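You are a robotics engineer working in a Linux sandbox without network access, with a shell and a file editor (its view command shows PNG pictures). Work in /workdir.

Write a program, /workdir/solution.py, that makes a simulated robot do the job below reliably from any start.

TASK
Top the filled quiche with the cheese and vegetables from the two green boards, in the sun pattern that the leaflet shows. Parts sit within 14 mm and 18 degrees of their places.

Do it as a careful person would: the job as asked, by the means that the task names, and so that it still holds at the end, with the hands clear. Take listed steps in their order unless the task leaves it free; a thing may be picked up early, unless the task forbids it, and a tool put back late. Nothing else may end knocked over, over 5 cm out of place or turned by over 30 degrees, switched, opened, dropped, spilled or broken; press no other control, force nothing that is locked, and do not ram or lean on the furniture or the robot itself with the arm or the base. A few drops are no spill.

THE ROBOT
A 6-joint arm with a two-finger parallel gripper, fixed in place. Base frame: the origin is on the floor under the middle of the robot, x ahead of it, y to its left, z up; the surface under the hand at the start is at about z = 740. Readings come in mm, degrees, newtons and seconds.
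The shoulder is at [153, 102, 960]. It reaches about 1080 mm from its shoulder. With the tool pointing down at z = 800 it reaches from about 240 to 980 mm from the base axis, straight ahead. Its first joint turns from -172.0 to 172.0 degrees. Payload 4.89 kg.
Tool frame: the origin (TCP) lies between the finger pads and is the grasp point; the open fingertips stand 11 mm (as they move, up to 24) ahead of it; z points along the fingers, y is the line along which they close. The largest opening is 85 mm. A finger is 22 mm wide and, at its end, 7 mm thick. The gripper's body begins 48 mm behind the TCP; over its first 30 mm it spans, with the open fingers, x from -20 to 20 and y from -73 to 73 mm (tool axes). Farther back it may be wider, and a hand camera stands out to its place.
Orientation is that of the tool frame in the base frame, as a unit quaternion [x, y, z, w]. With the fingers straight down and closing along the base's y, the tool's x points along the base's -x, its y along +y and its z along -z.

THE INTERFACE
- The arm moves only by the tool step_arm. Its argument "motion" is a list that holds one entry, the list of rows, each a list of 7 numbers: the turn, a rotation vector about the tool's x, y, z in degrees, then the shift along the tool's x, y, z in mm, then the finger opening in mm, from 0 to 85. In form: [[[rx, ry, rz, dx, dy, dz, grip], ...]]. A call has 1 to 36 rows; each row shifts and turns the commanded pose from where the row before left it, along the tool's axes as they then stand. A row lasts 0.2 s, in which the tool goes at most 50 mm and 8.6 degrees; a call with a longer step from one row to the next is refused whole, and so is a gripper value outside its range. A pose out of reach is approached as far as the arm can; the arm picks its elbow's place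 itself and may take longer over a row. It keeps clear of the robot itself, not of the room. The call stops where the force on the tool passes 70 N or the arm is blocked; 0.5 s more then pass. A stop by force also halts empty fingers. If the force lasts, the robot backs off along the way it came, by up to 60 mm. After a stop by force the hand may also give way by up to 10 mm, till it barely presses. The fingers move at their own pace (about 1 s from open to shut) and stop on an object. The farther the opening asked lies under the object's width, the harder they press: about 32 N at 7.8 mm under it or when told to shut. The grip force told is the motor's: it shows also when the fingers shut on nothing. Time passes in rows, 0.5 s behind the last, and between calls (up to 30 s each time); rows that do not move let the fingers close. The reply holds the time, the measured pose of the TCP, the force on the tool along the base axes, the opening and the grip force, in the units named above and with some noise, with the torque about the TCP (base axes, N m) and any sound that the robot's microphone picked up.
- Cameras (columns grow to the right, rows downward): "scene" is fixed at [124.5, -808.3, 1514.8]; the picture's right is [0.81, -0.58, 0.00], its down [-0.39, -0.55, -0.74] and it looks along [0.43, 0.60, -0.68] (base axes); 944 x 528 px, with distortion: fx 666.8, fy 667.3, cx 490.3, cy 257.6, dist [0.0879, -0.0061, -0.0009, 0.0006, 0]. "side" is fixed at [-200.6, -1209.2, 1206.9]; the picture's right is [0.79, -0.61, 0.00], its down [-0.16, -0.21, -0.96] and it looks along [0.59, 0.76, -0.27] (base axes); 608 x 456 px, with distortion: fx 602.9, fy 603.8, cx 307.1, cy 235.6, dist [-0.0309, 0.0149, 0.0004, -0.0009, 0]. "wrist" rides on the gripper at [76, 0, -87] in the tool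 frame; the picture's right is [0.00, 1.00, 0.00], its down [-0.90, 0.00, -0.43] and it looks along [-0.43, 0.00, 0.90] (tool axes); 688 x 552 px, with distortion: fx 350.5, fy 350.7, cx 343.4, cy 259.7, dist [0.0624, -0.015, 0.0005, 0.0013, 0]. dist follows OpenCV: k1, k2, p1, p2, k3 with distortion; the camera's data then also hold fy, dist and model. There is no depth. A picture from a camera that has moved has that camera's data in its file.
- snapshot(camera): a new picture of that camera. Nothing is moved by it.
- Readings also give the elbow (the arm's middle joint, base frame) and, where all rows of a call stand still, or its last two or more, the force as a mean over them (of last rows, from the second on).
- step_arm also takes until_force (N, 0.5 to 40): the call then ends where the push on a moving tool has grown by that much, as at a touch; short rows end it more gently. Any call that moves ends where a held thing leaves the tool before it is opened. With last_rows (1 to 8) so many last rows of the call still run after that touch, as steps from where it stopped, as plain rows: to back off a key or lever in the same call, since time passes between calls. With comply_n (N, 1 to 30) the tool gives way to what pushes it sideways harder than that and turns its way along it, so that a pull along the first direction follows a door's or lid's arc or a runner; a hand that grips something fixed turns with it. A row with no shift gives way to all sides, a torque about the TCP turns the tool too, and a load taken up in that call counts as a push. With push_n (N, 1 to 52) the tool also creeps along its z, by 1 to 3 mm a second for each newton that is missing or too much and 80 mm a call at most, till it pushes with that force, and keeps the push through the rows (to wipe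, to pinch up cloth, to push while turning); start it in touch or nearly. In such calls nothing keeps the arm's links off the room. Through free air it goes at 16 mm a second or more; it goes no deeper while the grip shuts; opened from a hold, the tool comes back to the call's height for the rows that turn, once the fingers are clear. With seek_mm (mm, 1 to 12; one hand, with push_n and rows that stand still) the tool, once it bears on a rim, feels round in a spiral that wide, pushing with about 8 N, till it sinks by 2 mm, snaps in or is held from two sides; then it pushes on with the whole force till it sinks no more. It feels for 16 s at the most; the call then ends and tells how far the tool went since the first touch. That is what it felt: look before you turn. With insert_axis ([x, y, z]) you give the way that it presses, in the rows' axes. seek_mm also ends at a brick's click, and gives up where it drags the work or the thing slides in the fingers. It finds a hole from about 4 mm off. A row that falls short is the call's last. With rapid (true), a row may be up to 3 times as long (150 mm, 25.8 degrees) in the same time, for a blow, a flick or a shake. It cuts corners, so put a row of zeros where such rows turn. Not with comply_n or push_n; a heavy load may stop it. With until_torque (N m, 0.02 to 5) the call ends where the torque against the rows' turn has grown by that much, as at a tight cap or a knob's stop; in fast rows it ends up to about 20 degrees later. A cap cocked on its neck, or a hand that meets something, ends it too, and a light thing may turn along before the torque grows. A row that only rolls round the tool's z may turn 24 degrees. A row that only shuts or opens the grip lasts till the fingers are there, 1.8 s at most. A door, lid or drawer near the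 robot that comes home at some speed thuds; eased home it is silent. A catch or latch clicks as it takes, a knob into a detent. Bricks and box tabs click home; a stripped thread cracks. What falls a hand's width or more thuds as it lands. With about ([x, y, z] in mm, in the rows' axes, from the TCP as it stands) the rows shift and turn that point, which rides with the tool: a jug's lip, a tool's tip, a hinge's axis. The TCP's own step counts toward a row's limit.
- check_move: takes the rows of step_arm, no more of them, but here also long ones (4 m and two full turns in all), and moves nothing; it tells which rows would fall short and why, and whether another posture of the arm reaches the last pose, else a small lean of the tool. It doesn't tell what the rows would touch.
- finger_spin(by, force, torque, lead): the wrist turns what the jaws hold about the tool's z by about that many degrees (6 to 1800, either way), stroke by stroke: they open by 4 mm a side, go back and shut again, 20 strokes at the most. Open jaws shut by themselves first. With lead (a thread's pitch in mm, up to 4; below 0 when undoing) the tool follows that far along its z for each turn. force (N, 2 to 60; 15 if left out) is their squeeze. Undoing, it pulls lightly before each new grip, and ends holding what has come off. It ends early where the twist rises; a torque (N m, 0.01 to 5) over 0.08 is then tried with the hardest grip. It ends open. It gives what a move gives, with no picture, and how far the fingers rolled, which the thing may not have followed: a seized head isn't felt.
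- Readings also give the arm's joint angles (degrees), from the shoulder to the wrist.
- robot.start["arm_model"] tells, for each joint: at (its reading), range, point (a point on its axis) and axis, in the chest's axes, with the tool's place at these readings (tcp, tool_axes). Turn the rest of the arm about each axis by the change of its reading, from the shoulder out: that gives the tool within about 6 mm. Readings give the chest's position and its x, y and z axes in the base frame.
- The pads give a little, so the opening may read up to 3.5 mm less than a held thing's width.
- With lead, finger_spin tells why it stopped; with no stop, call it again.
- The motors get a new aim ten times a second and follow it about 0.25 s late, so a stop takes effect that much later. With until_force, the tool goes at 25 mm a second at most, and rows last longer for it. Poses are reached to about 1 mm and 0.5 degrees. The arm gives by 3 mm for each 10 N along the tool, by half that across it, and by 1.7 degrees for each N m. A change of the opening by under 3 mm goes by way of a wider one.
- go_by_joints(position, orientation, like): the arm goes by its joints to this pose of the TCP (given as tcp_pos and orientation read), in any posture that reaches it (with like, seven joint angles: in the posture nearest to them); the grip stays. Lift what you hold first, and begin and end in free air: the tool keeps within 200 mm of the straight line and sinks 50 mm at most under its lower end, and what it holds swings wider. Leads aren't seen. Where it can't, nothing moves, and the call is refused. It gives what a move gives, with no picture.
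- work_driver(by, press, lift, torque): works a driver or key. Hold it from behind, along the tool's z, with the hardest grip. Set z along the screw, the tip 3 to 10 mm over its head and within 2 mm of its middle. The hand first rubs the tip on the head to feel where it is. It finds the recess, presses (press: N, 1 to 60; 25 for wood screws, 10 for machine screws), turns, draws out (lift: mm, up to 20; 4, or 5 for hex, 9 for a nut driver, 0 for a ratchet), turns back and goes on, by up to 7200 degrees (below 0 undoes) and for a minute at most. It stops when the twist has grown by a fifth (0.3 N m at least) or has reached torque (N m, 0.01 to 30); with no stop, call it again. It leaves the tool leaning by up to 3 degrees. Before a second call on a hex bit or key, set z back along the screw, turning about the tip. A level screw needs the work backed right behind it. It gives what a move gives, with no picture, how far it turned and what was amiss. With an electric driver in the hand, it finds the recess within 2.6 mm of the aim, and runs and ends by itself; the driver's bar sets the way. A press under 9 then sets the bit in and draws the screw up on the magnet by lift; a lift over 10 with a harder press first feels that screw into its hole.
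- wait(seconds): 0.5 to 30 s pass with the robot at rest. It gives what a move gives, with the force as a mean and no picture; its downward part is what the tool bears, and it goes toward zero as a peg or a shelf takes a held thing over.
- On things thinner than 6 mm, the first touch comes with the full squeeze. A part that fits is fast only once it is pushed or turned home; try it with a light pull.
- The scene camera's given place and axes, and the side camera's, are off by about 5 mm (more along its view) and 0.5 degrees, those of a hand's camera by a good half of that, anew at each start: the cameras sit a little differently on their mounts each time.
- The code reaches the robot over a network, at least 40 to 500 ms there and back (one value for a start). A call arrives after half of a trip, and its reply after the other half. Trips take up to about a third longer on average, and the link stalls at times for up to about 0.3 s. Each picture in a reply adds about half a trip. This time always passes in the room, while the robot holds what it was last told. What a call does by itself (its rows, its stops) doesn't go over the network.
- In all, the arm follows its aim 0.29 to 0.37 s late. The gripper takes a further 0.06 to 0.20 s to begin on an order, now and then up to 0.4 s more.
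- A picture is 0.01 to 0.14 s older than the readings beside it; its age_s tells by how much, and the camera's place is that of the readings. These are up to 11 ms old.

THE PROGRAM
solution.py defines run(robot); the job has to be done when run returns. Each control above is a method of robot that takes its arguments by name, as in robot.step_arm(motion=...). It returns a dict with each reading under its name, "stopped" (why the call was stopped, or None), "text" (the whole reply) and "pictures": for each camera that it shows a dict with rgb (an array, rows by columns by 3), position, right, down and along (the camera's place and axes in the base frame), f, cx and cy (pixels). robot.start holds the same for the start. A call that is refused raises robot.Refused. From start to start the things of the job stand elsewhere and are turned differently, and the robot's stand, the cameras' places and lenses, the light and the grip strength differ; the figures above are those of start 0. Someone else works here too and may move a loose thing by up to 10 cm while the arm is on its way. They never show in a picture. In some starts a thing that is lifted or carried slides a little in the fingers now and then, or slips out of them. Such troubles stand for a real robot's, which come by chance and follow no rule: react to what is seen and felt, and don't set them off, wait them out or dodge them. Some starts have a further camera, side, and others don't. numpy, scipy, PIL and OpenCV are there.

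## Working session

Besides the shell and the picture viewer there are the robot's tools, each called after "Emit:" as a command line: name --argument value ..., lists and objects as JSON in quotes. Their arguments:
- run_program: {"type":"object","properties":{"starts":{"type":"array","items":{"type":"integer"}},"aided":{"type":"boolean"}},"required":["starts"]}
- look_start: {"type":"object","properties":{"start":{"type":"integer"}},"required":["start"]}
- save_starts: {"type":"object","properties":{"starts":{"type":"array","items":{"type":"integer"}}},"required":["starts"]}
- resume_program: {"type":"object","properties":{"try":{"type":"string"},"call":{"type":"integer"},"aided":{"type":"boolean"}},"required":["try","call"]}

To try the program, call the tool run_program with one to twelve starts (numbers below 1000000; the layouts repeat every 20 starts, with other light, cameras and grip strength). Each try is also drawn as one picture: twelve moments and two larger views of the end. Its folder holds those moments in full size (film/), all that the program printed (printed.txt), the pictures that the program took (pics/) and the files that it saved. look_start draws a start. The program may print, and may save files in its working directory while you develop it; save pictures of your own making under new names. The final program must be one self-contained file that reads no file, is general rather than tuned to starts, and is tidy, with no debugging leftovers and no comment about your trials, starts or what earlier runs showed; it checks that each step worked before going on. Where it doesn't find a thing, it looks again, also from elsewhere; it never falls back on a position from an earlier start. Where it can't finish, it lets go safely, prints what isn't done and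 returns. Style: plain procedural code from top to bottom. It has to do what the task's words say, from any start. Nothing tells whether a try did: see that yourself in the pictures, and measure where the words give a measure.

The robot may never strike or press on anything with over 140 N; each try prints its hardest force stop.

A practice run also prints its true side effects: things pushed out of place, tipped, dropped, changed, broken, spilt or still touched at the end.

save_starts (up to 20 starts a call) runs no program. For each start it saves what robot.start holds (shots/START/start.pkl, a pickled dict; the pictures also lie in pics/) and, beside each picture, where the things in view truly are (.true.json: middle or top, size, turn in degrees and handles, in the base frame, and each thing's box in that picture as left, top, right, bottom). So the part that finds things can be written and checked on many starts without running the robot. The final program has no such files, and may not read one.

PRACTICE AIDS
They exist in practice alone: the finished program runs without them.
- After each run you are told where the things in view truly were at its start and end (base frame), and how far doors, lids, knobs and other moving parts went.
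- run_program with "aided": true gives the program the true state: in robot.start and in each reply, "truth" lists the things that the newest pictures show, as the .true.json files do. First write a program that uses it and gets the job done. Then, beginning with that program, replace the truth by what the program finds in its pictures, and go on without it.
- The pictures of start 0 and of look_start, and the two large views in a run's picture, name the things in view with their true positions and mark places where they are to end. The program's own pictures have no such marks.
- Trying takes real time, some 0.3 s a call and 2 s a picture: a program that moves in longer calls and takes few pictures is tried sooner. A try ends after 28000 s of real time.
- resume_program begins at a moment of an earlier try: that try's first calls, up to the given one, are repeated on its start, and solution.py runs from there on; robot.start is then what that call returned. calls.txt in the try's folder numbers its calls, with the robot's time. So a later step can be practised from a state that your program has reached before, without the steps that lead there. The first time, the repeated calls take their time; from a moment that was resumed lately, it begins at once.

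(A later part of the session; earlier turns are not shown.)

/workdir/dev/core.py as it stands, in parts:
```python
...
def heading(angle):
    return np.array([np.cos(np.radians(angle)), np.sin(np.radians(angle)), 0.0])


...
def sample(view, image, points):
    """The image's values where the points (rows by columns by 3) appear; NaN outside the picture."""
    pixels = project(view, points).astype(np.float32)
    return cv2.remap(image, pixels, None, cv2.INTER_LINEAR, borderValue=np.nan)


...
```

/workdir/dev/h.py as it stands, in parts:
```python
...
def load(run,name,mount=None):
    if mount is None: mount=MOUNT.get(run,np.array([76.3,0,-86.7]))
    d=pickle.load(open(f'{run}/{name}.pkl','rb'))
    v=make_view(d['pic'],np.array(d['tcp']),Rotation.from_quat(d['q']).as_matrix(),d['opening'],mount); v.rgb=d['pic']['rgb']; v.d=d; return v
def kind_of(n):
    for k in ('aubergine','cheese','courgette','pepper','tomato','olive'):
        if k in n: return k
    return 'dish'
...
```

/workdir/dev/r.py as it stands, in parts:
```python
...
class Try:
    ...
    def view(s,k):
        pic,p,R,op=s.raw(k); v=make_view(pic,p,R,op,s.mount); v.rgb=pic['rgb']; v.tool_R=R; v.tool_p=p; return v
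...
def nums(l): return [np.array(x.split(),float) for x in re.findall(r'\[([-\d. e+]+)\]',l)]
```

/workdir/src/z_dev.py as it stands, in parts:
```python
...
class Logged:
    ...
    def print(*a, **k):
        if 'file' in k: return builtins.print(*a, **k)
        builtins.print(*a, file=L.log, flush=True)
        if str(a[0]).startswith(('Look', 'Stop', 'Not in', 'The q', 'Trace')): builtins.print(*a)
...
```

View /workdir/runs/017_start67/film.png

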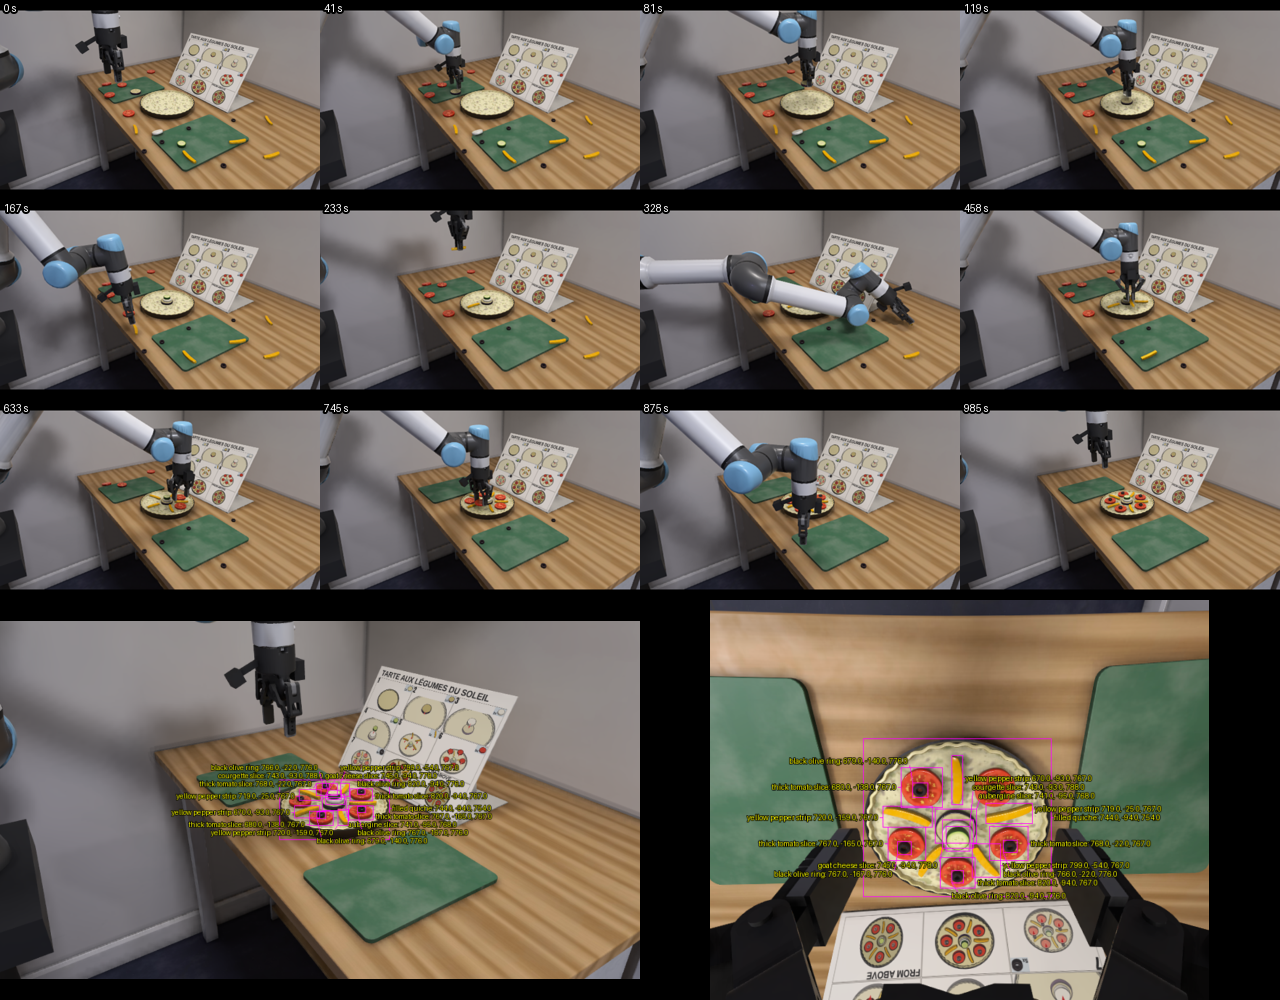

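```bash
cd /workdir; ls shots | head -40; python - <<'E'
import json,glob
for d in sorted(glob.glob('/workdir/shots/*'),key=lambda s:int(s.split('/')[-1]) if s.split('/')[-1].isdigit() else 0):
    fs=glob.glob(d+'/pics/*scene*.true.json')
    if not fs: continue
    t=json.load(open(fs[0]))
    t=t if isinstance(t,list) else t.get('things',t)
    for x in t:
        if 'quiche' in x['name']: print(d,{k:v for k,v in x.items() if k!='box'})
E
```

```text
0
1
10
11
12
13
14
15
16
17
18
19
2
3
4
5
6
7
8
9
/workdir/shots/0 {'name': 'filled quiche', 'centre': [637.0, -112.0, 754.0], 'size': [250.0, 250.0, 29.0], 'yaw': -86.0, 'tilt': 0, 'foot_top_z': [740.0, 769.0]}
/workdir/shots/1 {'name': 'filled quiche', 'centre': [676.0, -100.0, 754.0], 'size': [250.0, 250.0, 29.0], 'yaw': -90.0, 'tilt': 0, 'foot_top_z': [740.0, 769.0]}
/workdir/shots/2 {'name': 'filled quiche', 'centre': [687.0, -60.0, 754.0], 'size': [250.0, 250.0, 29.0], 'yaw': -95.0, 'tilt': 0, 'foot_top_z': [740.0, 769.0]}
/workdir/shots/3 {'name': 'filled quiche', 'centre': [626.0, 0.0, 754.0], 'size': [250.0, 250.0, 29.0], 'yaw': -90.0, 'tilt': 0, 'foot_top_z': [740.0, 769.0]}
/workdir/shots/4 {'name': 'filled quiche', 'centre': [776.0, 0.0, 754.0], 'size': [250.0, 250.0, 29.0], 'yaw': -90.0, 'tilt': 0, 'foot_top_z': [740.0, 769.0]}
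/workdir/shots/5 {'name': 'filled quiche', 'centre': [749.0, -43.0, 754.0], 'size': [250.0, 250.0, 29.0], 'yaw': -87.0, 'tilt': 0, 'foot_top_z': [740.0, 769.0]}
/workdir/shots/6 {'name': 'filled quiche', 'centre': [726.0, -100.0, 754.0], 'size': [250.0, 250.0, 29.0], 'yaw': -90.0, 'tilt': 0, 'foot_top_z': [740.0, 769.0]}
/workdir/shots/7 {'name': 'filled quiche', 'centre': [744.0, -94.0, 754.0], 'size': [250.0, 250.0, 29.0], 'yaw': -92.0, 'tilt': 0, 'foot_top_z': [740.0, 769.0]}
/workdir/shots/8 {'name': 'filled quiche', 'centre': [759.0, -105.0, 754.0], 'size': [250.0, 250.0, 29.0], 'yaw': -89.0, 'tilt': 0, 'foot_top_z': [740.0, 769.0]}
/workdir/shots/9 {'name': 'filled quiche', 'centre': [726.0, 0.0, 754.0], 'size': [250.0, 250.0, 29.0], 'yaw': -90.0, 'tilt': 0, 'foot_top_z': [740.0, 769.0]}
/workdir/shots/10 {'name': 'filled quiche', 'centre': [626.0, 0.0, 754.0], 'size': [250.0, 250.0, 29.0], 'yaw': -90.0, 'tilt': 0, 'foot_top_z': [740.0, 769.0]}
/workdir/shots/11 {'name': 'filled quiche', 'centre': [676.0, -150.0, 754.0], 'size': [250.0, 250.0, 29.0], 'yaw': -90.0, 'tilt': 0, 'foot_top_z': [740.0, 769.0]}
/workdir/shots/12 {'name': 'filled quiche', 'centre': [711.0, -5.0, 754.0], 'size': [250.0, 250.0, 29.0], 'yaw': 1.0, 'tilt': 0, 'foot_top_z': [740.0, 769.0]}
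/workdir/shots/13 {'name': 'filled quiche', 'centre': [772.0, 16.0, 754.0], 'size': [250.0, 250.0, 29.0], 'yaw': -90.0, 'tilt': 0, 'foot_top_z': [740.0, 769.0]}
/workdir/shots/14 {'name': 'filled quiche', 'centre': [767.0, -34.0, 754.0], 'size': [250.0, 250.0, 29.0], 'yaw': -89.0, 'tilt': 0, 'foot_top_z': [740.0, 769.0]}
/workdir/shots/15 {'name': 'filled quiche', 'centre': [776.0, 50.0, 754.0], 'size': [250.0, 250.0, 29.0], 'yaw': -90.0, 'tilt': 0, 'foot_top_z': [740.0, 769.0]}
/workdir/shots/16 {'name': 'filled quiche', 'centre': [667.0, -47.0, 754.0], 'size': [250.0, 250.0, 29.0], 'yaw': -84.0, 'tilt': 0, 'foot_top_z': [740.0, 769.0]}
/workdir/shots/17 {'name': 'filled quiche', 'centre': [678.0, -58.0, 754.0], 'size': [250.0, 250.0, 29.0], 'yaw': -91.0, 'tilt': 0, 'foot_top_z': [740.0, 769.0]}
/workdir/shots/18 {'name': 'filled quiche', 'centre': [776.0, -50.0, 754.0], 'size': [250.0, 250.0, 29.0], 'yaw': -90.0, 'tilt': 0, 'foot_top_z': [740.0, 769.0]}
/workdir/shots/19 {'name': 'filled quiche', 'centre': [750.0, -84.0, 754.0], 'size': [250.0, 250.0, 29.0], 'yaw': -92.0, 'tilt': 0, 'foot_top_z': [740.0, 769.0]}
```

Emit:
look_start --start 12

```text
clock: 0.0
tcp_pos: [333.7, -407.2, 1006.7]
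orientation: [0.0, 1.0, 0.0, 0.0]
force: [-0.1, -0.8, 0.2]
ft_torque: [0.03, 0.02, 0.02]
opening: 85.5
finger_force: 0.0
joint angles: [-72.0, 0.6, 0.0, 109.7, 110.3, 90.0, -72.0]
elbow: [67.2, -1.8, 1385.1]
chest position: [-0.1, -0.2, 959.9]
chest axes: [[1.0, 0.0004, 0.0], [-0.0004, 1.0, 0.0], [0.0, 0.0, 1.0]]
pictures: runs/018_start12/pics/000_scene.png, runs/018_start12/pics/000_wrist.png, runs/018_start12/pics/000_side.png
```

View /workdir/runs/018_start12/pics/000_scene.png

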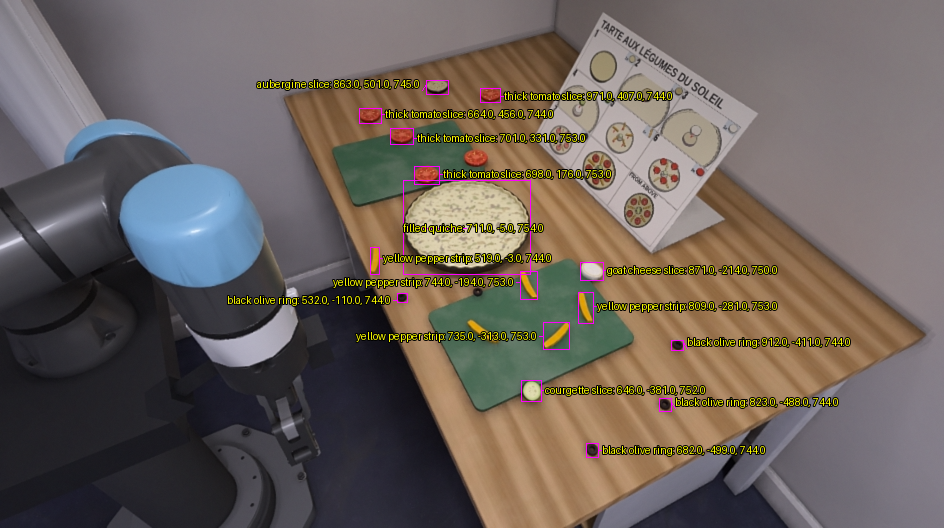

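View /workdir/runs/017_start72/film.png

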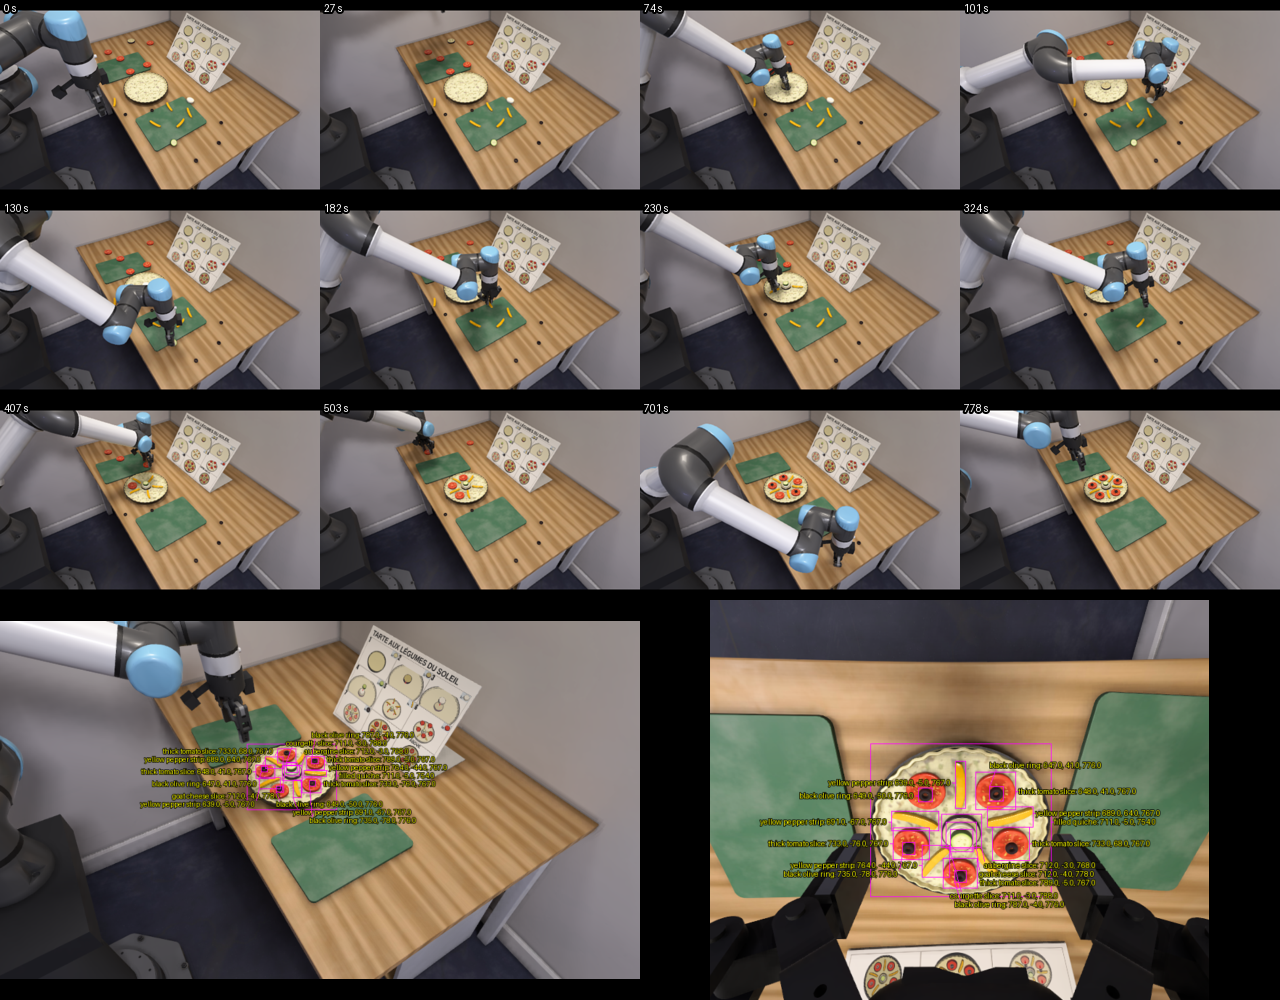

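View /workdir/runs/017_start76/film.png

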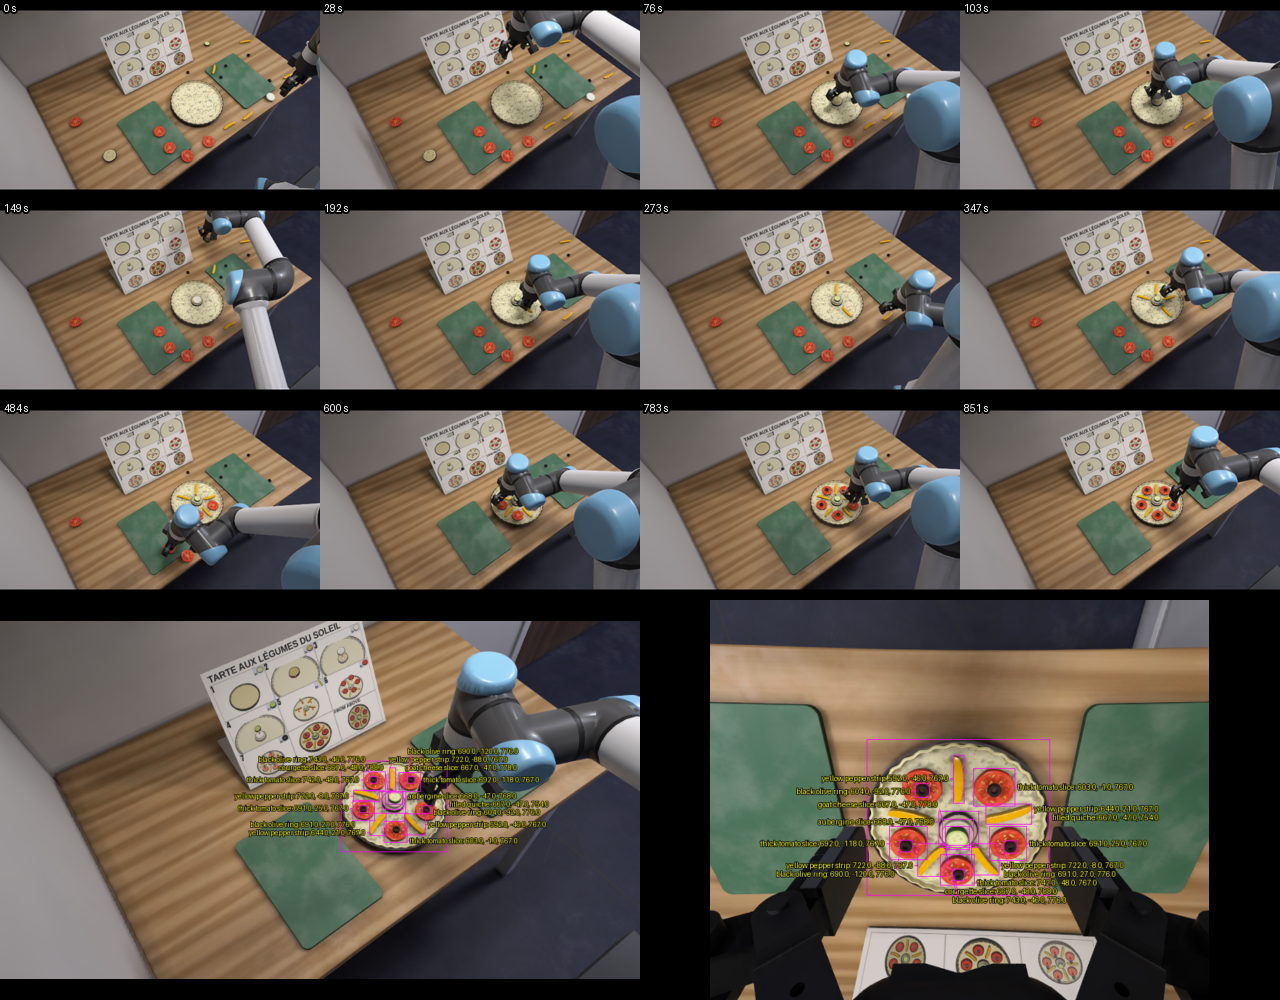

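```bash
cd /workdir; cat dev/r.py; cat dev/h.py | head -60; ls runs; ls runs/017_start76 runs/017_start76/pics | head -30
```

```text
# loads the views of a try from its log
from h import *
import re, ast
class Try:
    def __init__(s,name):
        s.dir=glob.glob(f'/workdir/runs/{name}*')[0] if not os.path.isdir(name) else name
        s.lines=open(s.dir+'/log.txt').read().splitlines()
        files=sorted(glob.glob(s.dir+'/pics/*_wrist.png'),key=lambda f:int(os.path.basename(f).split('_')[0]))
        j0=json.load(open(files[0][:-3]+'json')); s.j0=j0
        s.axes=None; s.shots=[]; 
        for i,l in enumerate(s.lines):
            m=re.search(r'tcp=(\[.*?\]) .* op=([\d.-]+)',l)
            if m: tcp,op=np.array(ast.literal_eval(m[1])),min(85,float(m[2]))
            if re.match(r'    \[\d+ snap',l):
                T=[]
                if i+1<len(s.lines) and 'TRUTH' in s.lines[i+1]: T=[Record(kind=kind_of(n),p=np.array(c),yaw=y,tilt=t) for n,c,y,t in ast.literal_eval(s.lines[i+1].split('TRUTH')[1].strip())]
                s.shots.append(Record(file=files[len(s.shots)+1],tcp=tcp,op=op,line=i,truth=T,call=int(l.split('[')[1].split()[0])))
        s.axes=DOWN.T@np.array([j0[k] for k in ('right','down','along')]).T
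        s.mount=find_mount(*s.raw(1),np.array([76.3,0,-86.7]))[0] if find_mount.__code__.co_argcount>4 else find_mount(*s.raw(1))[0]
        s.job=Record(wood=wood_colour([s.view(3)]),mount=s.mount)
    def raw(s,k):
        sh=s.shots[k]; pic=json.load(open(sh.file[:-3]+'json')); pic['rgb']=cv2.imread(sh.file)[:,:,::-1].copy(); pic['position']=np.array(pic['position'])
        pic.setdefault('f',pic.get('fx'))
        R=Rotation.from_matrix(np.array([pic[k] for k in ('right','down','along')]).T@s.axes.T).as_matrix()
        return pic,sh.tcp,R,sh.op
    def view(s,k):
        pic,p,R,op=s.raw(k); v=make_view(pic,p,R,op,s.mount); v.rgb=pic['rgb']; v.tool_R=R; v.tool_p=p; return v
    def events(s,word):
        """(line, shots just before it)"""
        out=[]; last=0
        for i,l in enumerate(s.lines):
            if not l.startswith('    '):
                if word in l: out.append((l,[k for k,sh in enumerate(s.shots) if last<sh.line<i]))
                last=i
        return out
def nums(l): return [np.array(x.split(),float) for x in re.findall(r'\[([-\d. e+]+)\]',l)]
import sys,glob,os,pickle,time,json
import numpy as np, cv2
src=''.join(open(f).read() for f in sorted(glob.glob('/workdir/src/[a-y]_*.py')))
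open('/workdir/dev/core.py','w').write(src)
sys.path.insert(0,'/workdir/dev')
from core import *
RUNS=sorted(glob.glob('/workdir/runs/004_*')+glob.glob('/workdir/runs/006_*'))
MOUNT=pickle.load(open('/workdir/dev/mount.pkl','rb')) if os.path.exists('/workdir/dev/mount.pkl') else {}
def load(run,name,mount=None):
    if mount is None: mount=MOUNT.get(run,np.array([76.3,0,-86.7]))
    d=pickle.load(open(f'{run}/{name}.pkl','rb'))
    v=make_view(d['pic'],np.array(d['tcp']),Rotation.from_quat(d['q']).as_matrix(),d['opening'],mount); v.rgb=d['pic']['rgb']; v.d=d; return v
def kind_of(n):
    for k in ('aubergine','cheese','courgette','pepper','tomato','olive'):
        if k in n: return k
    return 'dish'
def truth(run): return sorted(pickle.load(open(f'{run}/T.pkl','rb')),key=lambda t:-t['centre'][1])
def crop(v,img,item,half=45,out=150,draw=True):
    c=project(v,item.p); s=half*v.focal[0]/((item.p-v.p)@v.R[:,2]); k=out/2/s
    M=np.array([[k,0,out/2-k*c[0]],[0,k,out/2-k*c[1]]])
    if img.ndim==2: img=np.dstack([np.nan_to_num(img,nan=.3)*255]*3).astype(np.uint8)
    o=cv2.warpAffine(np.ascontiguousarray(img[:,:,::-1]),M,(out,out))
    if draw:
        for u in project(v,contour(item,v)[0])@M[:,:2].T+M[:,2]: cv2.circle(o,(int(round(u[0])),int(round(u[1]))),0,(255,0,255),-1)
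    return o
def sheet(tiles,n,name='/workdir/v/m.png'):
    while len(tiles)%n: tiles.append(0*tiles[0])
    cv2.imwrite(name,np.vstack([np.hstack(tiles[i:i+n]) for i in range(0,len(tiles),n)]))
002_start18
003_start0
004_start1
004_start18
004_start9
005_start1
006_start20
006_start22
006_start23
006_start24
006_start25
006_start26
006_start27
006_start28
006_start30
006_start31
007_start12
008_start20
009_start20
010_start20
010_start21
010_start29
010_start38
011_start20
011_start21
011_start38
012_start27
012_start28
012_start29
012_start35
012_start36
012_start38
013_start29
014_start12
015_start42
015_start43
015_start44
015_start45
015_start46
015_start48
016_start50
016_start51
016_start52
016_start53
016_start54
016_start57
016_start59
017_start60
017_start61
017_start67
017_start69
017_start72
017_start74
017_start75
017_start76
017_start78
018_start12
runs/017_start76:
calls.txt
film
film.png
log.txt
pics
printed.txt
solution.py

runs/017_start76/pics:
000_scene.json
000_scene.png
000_side.json
000_side.png
000_wrist.json
000_wrist.png
002_wrist.json
002_wrist.png
005_wrist.json
005_wrist.png
008_wrist.json
008_wrist.png
010_wrist.json
010_wrist.png
013_wrist.json
013_wrist.png
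015_wrist.json
015_wrist.png
018_wrist.json
018_wrist.png
```

```bash
cd /workdir; cat dev/judge.py; cat runs/017_start76/printed.txt; ls runs/017_start76/film; cat > dev/t32.py <<'E'
from r import *
for name in ['017_start60','017_start61','017_start67','017_start69','017_start72','017_start74','017_start75','017_start76','017_start78','016_start50','016_start51','016_start52','016_start53','016_start54','016_start57','016_start59']:
    t=Try(name); n=int(name.split('start')[1])%20
    T=[x for x in json.load(open(glob.glob(f'/workdir/shots/{n}/pics/*scene*.true.json')[0])) if 'quiche' in x['name']][0] if True else None
    c=np.array(T['centre']); out=[]
    v=t.view(3)
    a=np.arange(0,360,0.5)
    pts=np.array([[ (c[0],c[1],768)+r*heading(x) for x in a] for r in (119,121,123,125)])
    prof=np.nanmean(sample(v,np.ascontiguousarray(v.colour[...,2]),pts),axis=0)
    prof=np.nan_to_num(prof-np.nanmean(prof))
    F=np.fft.rfft(prof); k=12+np.abs(F[12:80]).argmax()
    print(name,T['yaw'],k,round(abs(F[k])/np.median(abs(F[12:80])),1),round(-np.degrees(np.angle(F[k]))/k,1))
E
cd dev; python t32.py
```

```text
# judges pasted "at the end" lines: python dev/judge.py < text
import sys,re,numpy as np
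for l in sys.stdin:
    if 'at the end' not in l: continue
    T=[(n.strip(),np.array(eval(p)),float(a)) for n,p,a in re.findall(r'([a-z ]+) middle (\[.*?\]), turned (-?[\d.]+)',l)]
    c=T[0][1]; out=[]
    for n,p,a in T[1:]:
        r,f,z=(70.5,36,767) if 'pepper' in n else (76.5,0,767) if 'tomato' in n else (77,0,776) if 'olive' in n else (0,0,768 if 'aub' in n else 778 if 'cheese' in n else 788)
        k=min(range(5),key=lambda k:np.linalg.norm(p[:2]-c[:2]-r*np.array([np.cos(np.radians(f+72*k)),np.sin(np.radians(f+72*k))])))
        e=np.linalg.norm(p[:2]-c[:2]-r*np.array([np.cos(np.radians(f+72*k)),np.sin(np.radians(f+72*k))]))
        out.append((e,abs(p[2]-z),abs((a-f-72*k+180)%360-180) if 'pepper' in n else 0))
    print(len(out),np.max(out,0).round(1))
The quiche is topped.
calls 493 clock 851.3 cpu 69
00_0s.png
01_28s.png
02_76s.png
03_103s.png
04_149s.png
05_192s.png
06_273s.png
07_347s.png
08_484s.png
09_600s.png
10_783s.png
11_851s.pngTraceback (most recent call last):
  File "/workdir/dev/t32.py", line 4, in <module>
    T=[x for x in json.load(open(glob.glob(f'/workdir/shots/{n}/pics/*scene*.true.json')[0])) if 'quiche' in x['name']][0] if True else None
                                                                                                             ~^^^^^^^^
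TypeError: string indices must be integers, not 'str'
```

```bash
cd /workdir/dev; sed -i "s/json.load(open(glob.glob(f'\/workdir\/shots\/{n}\/pics\/\*scene\*.true.json')\[0\]))/(lambda t:t.get('things',t))(json.load(open(glob.glob(f'\/workdir\/shots\/{n}\/pics\/*scene*.true.json')[0])))/" t32.py; python t32.py
```

```text
017_start60 -86.0 36 46.0 1.5
017_start61 -90.0 36 47.8 -2.5
017_start67 -92.0 36 41.3 -4.6
017_start69 -90.0 36 34.3 -2.4
017_start72 1.0 36 54.8 -1.6
017_start74 -89.0 36 46.4 -2.1
017_start75 -90.0 36 48.3 -2.4
017_start76 -84.0 36 26.5 3.0
017_start78 -90.0 36 39.0 -2.5
016_start50 -90.0 36 50.7 -2.6
016_start51 -90.0 36 41.5 -2.7
016_start52 1.0 36 35.3 -1.3
016_start53 -90.0 36 35.9 -2.6
016_start54 -89.0 36 39.8 -1.9
016_start57 -91.0 36 44.0 -3.2
016_start59 -92.0 36 41.7 -4.3
```

```bash
cd /workdir/dev; cat > t33.py <<'E'
from r import *
for d in sorted(glob.glob('/workdir/runs/01[5-7]_*')):
    n=int(d.split('start')[1])%20
    T=[]
    for f in glob.glob(f'/workdir/shots/{n}/pics/*.true.json'):
        t=json.load(open(f)); T+=t.get('things',t)
    T={(kind_of(x['name']),tuple(x['centre'])) for x in T}
    if not os.path.exists(d+'/log.txt'): continue
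    L=open(d+'/log.txt').read().splitlines()
    ex=[(l.split()[1],nums(l)[0],nums(l)[1]) for l in L if l.startswith('  examine') and 'NONE' not in l]
    out=[]
    for k,c in T:
        if k=='dish': continue
        e=min([np.linalg.norm((p-np.array(c))[:2]) for kk,_,p in ex if kk==k] or [999])
        if e>5: out.append((k,c,round(e)))
    print(d.split('/')[-1],out)
E
python t33.py
```

```text
015_start42 []
015_start43 []
015_start44 []
015_start45 []
015_start46 []
015_start48 []
016_start50 []
016_start51 []
016_start52 []
016_start53 []
016_start54 []
016_start57 []
016_start59 []
017_start60 []
017_start61 []
017_start67 []
017_start69 []
017_start72 []
017_start74 []
017_start75 []
017_start76 []
017_start78 []
```

```bash
cd /workdir; sed -n 1,12p runs/017_start67/calls.txt | cut -c1-300; grep -n "t=2[23][0-9]\." runs/017_start67/log.txt | cut -c1-200; sed -n 175,210p runs/017_start67/log.txt | cut -c1-200; cat dev/mock.py
```

```text
1 2.2 s step_arm
2 2.3 s snapshot
3 5.5 s step_arm
4 5.6 s snapshot
5 9.9 s step_arm
6 10.0 s snapshot
7 13.1 s step_arm
8 13.2 s snapshot
9 16.2 s step_arm
10 16.3 s snapshot
11 18.4 s step_arm
12 18.5 s snapshot
179:    [143 step t=221.3 tcp=[613.4, -94.2, 1050.4] F=[-0.1, 0.7, -0.4] op=12.2 ff=14.8 rows=9 g=6.5 uf=None  ]
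182:    [145 step t=224.2 tcp=[799.5, -134.9, 817.9] F=[-1.1, -0.8, -0.4] op=12.2 ff=16.1 rows=9 g=6.5 uf=None  ]
184:    [147 step t=227.0 tcp=[611.0, -94.3, 1049.8] F=[-0.2, 0.1, 0.0] op=12.2 ff=16.4 rows=9 g=6.5 uf=None  ]
187:    [149 step t=229.9 tcp=[797.0, -134.5, 816.8] F=[-0.1, -0.4, 0.1] op=12.2 ff=15.8 rows=9 g=6.5 uf=None  ]
189:    [151 step t=232.7 tcp=[613.9, -95.5, 1052.0] F=[-0.6, 0.1, -0.8] op=12.2 ff=15.8 rows=9 g=6.5 uf=None  ]
192:    [153 step t=235.6 tcp=[797.3, -133.5, 816.7] F=[-0.5, -0.6, 0.7] op=12.2 ff=15.3 rows=9 g=6.5 uf=None  ]
194:    [155 step t=238.4 tcp=[610.1, -94.7, 1049.7] F=[0.6, 0.3, 0.9] op=12.2 ff=15.2 rows=9 g=6.5 uf=None  ]
  left 0.4 grip 6.5 12.2
    [140 step t=215.6 tcp=[600.3, -436.0, 804.3] F=[-1.0, -0.1, 0.2] op=12.2 ff=15.9 rows=4 g=6.5 uf=None  ]
    [141 step t=218.6 tcp=[800.0, -136.7, 816.3] F=[0.7, 0.0, -0.2] op=12.2 ff=16.3 rows=11 g=6.5 uf=None  ]
    [142 snap]
    [143 step t=221.3 tcp=[613.4, -94.2, 1050.4] F=[-0.1, 0.7, -0.4] op=12.2 ff=14.8 rows=9 g=6.5 uf=None  ]
    [144 snap]
  in hand [-1.5 -0.9 -0.1] [-0. -2.  1.] 0.74 12.2 dish [741.8 -94.4 754.5] 0.82
    [145 step t=224.2 tcp=[799.5, -134.9, 817.9] F=[-1.1, -0.8, -0.4] op=12.2 ff=16.1 rows=9 g=6.5 uf=None  ]
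    [146 snap]
    [147 step t=227.0 tcp=[611.0, -94.3, 1049.8] F=[-0.2, 0.1, 0.0] op=12.2 ff=16.4 rows=9 g=6.5 uf=None  ]
    [148 snap]
  in hand [-0.1 -0.2  0.1] [ 0. -2.  0.] 0.83 12.2 dish [741.9 -94.6 754.5] 0.82
    [149 step t=229.9 tcp=[797.0, -134.5, 816.8] F=[-0.1, -0.4, 0.1] op=12.2 ff=15.8 rows=9 g=6.5 uf=None  ]
    [150 snap]
    [151 step t=232.7 tcp=[613.9, -95.5, 1052.0] F=[-0.6, 0.1, -0.8] op=12.2 ff=15.8 rows=9 g=6.5 uf=None  ]
    [152 snap]
  in hand [-0.4 -0.3 -0.1] [ 0. -2.  1.] 0.76 12.2 dish [741.9 -94.5 754.5] 0.85
    [153 step t=235.6 tcp=[797.3, -133.5, 816.7] F=[-0.5, -0.6, 0.7] op=12.2 ff=15.3 rows=9 g=6.5 uf=None  ]
    [154 snap]
    [155 step t=238.4 tcp=[610.1, -94.7, 1049.7] F=[0.6, 0.3, 0.9] op=12.2 ff=15.2 rows=9 g=6.5 uf=None  ]
    [156 snap]
  in hand [ 0.1  0.1 -0. ] [ 0. -2. -0.] 0.8 12.2 dish [741.6 -94.7 754.5] 0.83
    [157 step t=240.4 tcp=[796.7, -134.3, 1049.6] F=[-0.9, 0.9, -0.5] op=12.2 ff=15.2 rows=5 g=6.5 uf=None  ]
    [158 step t=248.4 tcp=[798.2, -134.1, 869.5] F=[-0.6, -0.5, -1.0] op=12.2 ff=15.3 rows=36 g=6.5 uf=4  ]
    [159 step t=252.2 tcp=[798.2, -134.2, 795.6] F=[-0.1, 0.3, -0.7] op=12.2 ff=15.8 rows=15 g=6.5 uf=4  ]
    [160 step t=254.5 tcp=[797.0, -134.4, 787.2] F=[0.2, 0.4, 0.4] op=12.2 ff=15.4 rows=8 g=6.5 uf=3 stopped in row 8: the force on the tool changed by as much as was asked; the commanded pose now lie
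  down [ 798.6 -136.2  767. ] left -0.5 12.2
    [161 step t=255.9 tcp=[797.0, -134.4, 787.2] F=[-0.5, 0.6, 0.6] op=18.5 ff=0.1 rows=2 g=18.5 uf=None  ]
    [162 step t=257.6 tcp=[797.0, -134.3, 827.1] F=[0.0, 0.3, 0.7] op=18.5 ff=0.0 rows=5 g=18.5 uf=None  ]
    [163 step t=259.3 tcp=[786.9, -134.3, 835.7] F=[0.8, 0.4, 0.2] op=85.3 ff=0.1 rows=4 g=85.0 uf=None  ]
    [164 snap]
    [165 step t=260.9 tcp=[867.8, -148.3, 845.8] F=[0.1, 0.1, 0.0] op=85.3 ff=0.1 rows=3 g=85.0 uf=None  ]
    [166 snap]
  examine pepper [ 798.6 -136.2  767. ] -> [ 797.7 -134.5  766.4] tilt 0.0 yaw -34.0 q 0.81 [0.4, 0.46]
    [167 step t=264.0 tcp=[848.9, -405.6, 849.3] F=[-0.5, 0.0, 0.0] op=85.3 ff=0.0 rows=8 g=85.0 uf=None  ]
    [168 snap]
# kinematic mock with oracle perception: exercises the job logic only
from t10 import *
import core, copy, traceback
def mock(run, seed=0, slip=0.0, verbose=False):
    W=scene(run); rng=np.random.default_rng(seed)
    for p in W.parts: p.tries=0; p.quality=1
    for kind in COUNT:
        while sum(p.kind==kind for p in W.parts)<COUNT[kind]:
            b=W.boards[rng.integers(2)]; q=b.p+b.R@np.r_[rng.uniform(-110,110),rng.uniform(-70,70),4.5+SIZE[kind][2]/2]
            if min(gap(o,q) for o in W.parts)>45: W.parts.append(thing(kind,q,turn(rng.uniform(0,360)*Z),1))
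    S=Record(p=np.array([531.,-246,987]),R=DOWN.copy(),op=85.,held=None,calls=0,shots=0,minclear=99)
    def settle(part):
        up=part.R[2]; yaw=bearing(part.R[:,0])
        if part.kind=='pepper': part.R=turn(yaw*Z)@turn((0 if tilt(part.R)<60 else 180 if tilt(part.R)>120 else 90*np.sign(up[1]))*X)
        else: part.R=turn(yaw*Z)
        z=TABLE_Z
        for o in W.boards+without(W.parts,part):
            if gap(o,np.r_[part.p[:2],o.p[2]])<0 and o.p[2]<part.p[2]: z=max(z,o.p[2]+SIZE[o.kind][2]/2)
        if length((part.p-W.dish.p)[:2])<115: z=max(z,FILLING_Z)
        part.p=np.r_[part.p[:2],z-(SHAPE[part.kind].points@part.R[2]).min()]
    class Rob:
        Refused=KeyError
        def reply(s,stopped=None): return dict(tcp_pos=S.p.copy(),orientation=Rotation.from_matrix(S.R).as_quat(),opening=S.op,stopped=stopped,force=[0,0,0],finger_force=20. if S.held else 0.,pictures=dict(wrist=dict(position=S.p+S.R@W.mount)))
        def step_arm(s,motion,until_force=None):
            if rng.random()<float(os.environ.get('MOVE',0)):
                c=[o for o in W.parts+[W.dish]*4 if not (S.held and o is S.held[0])]; o=c[rng.integers(len(c))]; d=heading(rng.uniform(90,270))*rng.uniform(30,100)
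                grp=[o]+[q for q in c if q is not o and q.kind!='dish' and q.p[2]>o.p[2]+3 and length((q.p-o.p)[:2])<SIZE[o.kind][0]/2]
                ok=core.on_table(W,o.p+d-SIZE[o.kind][0]/2*X) and all(length((q.p-o.p-d)[:2])>(SIZE[o.kind][0]+SIZE[q.kind][0])/2 for q in W.parts+[W.dish] if not any(q is g for g in grp))
                if ok:
                    for q in grp:
                        q.p=q.p+d
                    if o.kind!='dish':
                        for q in sorted(grp,key=lambda q:q.p[2]): settle(q)
                    out.append(f'The mover moved {o.kind} at {S.calls}')
            S.calls+=1; assert 1<=len(motion[0])<=36
            for row in motion[0]:
                assert length(np.array(row[:3]))<=8.6 and length(np.array(row[3:6]))<=50 and 0<=row[6]<=85, row
                S.p=S.p+S.R@row[3:6]; S.R=S.R@turn(np.array(row[:3]))
                if S.held:
                    part,p,R=S.held; part.p=S.p+S.R@p; part.R=S.R@R
                    if row[6]>S.op: S.held=None; settle(part); S.op=row[6]
                    elif rng.random()<slip: S.held=None; settle(part); S.op=row[6]; return s.reply('left the tool')
                    elif until_force:
                        q=copy.copy(part); keep=W.parts; W.parts=without(W.parts,part); low=(part.p[2]+(SHAPE[part.kind].points@part.R[2]).min()); settle(q); W.parts=keep
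                        if low<q.p[2]+(SHAPE[q.kind].points@q.R[2]).min(): return s.reply('force')
                else:
                    for part in W.parts:
                        loc=(placed(part.p,part.R,SHAPE[part.kind].points)-S.p)@S.R
                        m=(abs(loc[:,0])<11)&(loc[:,2]<tip(row[6]))&(abs(loc[:,1])<S.op/2)
                        if m.sum()>5 and np.ptp(loc[m,1])>row[6]:
                            S.op=np.ptp(loc[m,1]); S.held=(part,S.R.T@(part.p-S.p),S.R.T@part.R); break
                    else: S.op=row[6]
            return s.reply()
        def snapshot(s,camera): S.shots+=1; return s.reply()
    def fake_fit(job,guess,views,*a,**k):
        c=[o for o in W.parts+W.boards+[W.dish,W.leaflet] if o.kind==guess.kind and length(o.p-guess.p)<14]
        if not c: return thing(guess.kind,guess.p,guess.R,0.1)
        o=min(c,key=lambda o:length(o.p-guess.p)); r=thing(o.kind,o.p+rng.normal(0,.3,3),o.R,0.9); r.shown=1.; return r
    core.make_view=lambda pic,p,R,op,m: Record(p=p+R@m); core.fit=core.best_fit=fake_fit; core.wood_colour=lambda v:0
    core.spot_dish=lambda j,v:copy.copy(W.dish); core.spot_boards=lambda j,v:copy.deepcopy(W.boards); core.spot_table=lambda j,v:W.table; core.spot_leaflet=lambda j,v:W.leaflet
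    core.find_mount=lambda *a:(W.mount,0.1); core.shows=lambda *a:True
    core.spot=lambda j,v,kind,c,half:[thing(kind,o.p+rng.normal(0,2,3),turn(bearing(o.R[:,0])*Z),0.9) for o in W.parts if o.kind==kind and (abs(o.p-c)[:2]<half).all()]
    out=[]; core.print=lambda *a,**k: out.append(' '.join(map(str,a)))
    rob=Rob(); rob.start=rob.reply(); t=time.time()
    try: core.run(rob)
    except Exception: out.append(traceback.format_exc())
    W.dish=W.dish; print('TRUE missing',sum(len(open_slots(W,k)) for k in COUNT),run[-8:],'calls',S.calls,'shots',S.shots,'moves',sum(l.startswith('plan') for l in out),'cpu',round(time.time()-t),[l for l in out if l.startswith(('Loo','Sto','Not','The','Tra'))])
    if any('cannot' in l for l in out): print('  left',[(p.kind,(p.p-W.dish.p).round().tolist(),round(bearing(p.R[:,0])),round(tilt(p.R)),[(o.kind,round(gap(o,p.p))) for o in W.parts+W.boards+[W.dish,W.leaflet] if o is not p and gap(o,p.p)<30]) for p in W.parts if not slot_of(W,p) and p.kind==next_kind(W)],W.dish.p.round())
    if verbose: print('\n'.join(out))
if __name__=='__main__':
    for run in RUNS:
        if any(run.endswith('start'+a) for a in sys.argv[2:]) or len(sys.argv)<3: mock(run,slip=abs(float(sys.argv[1])),verbose=sys.argv[1][0]=='-')
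```

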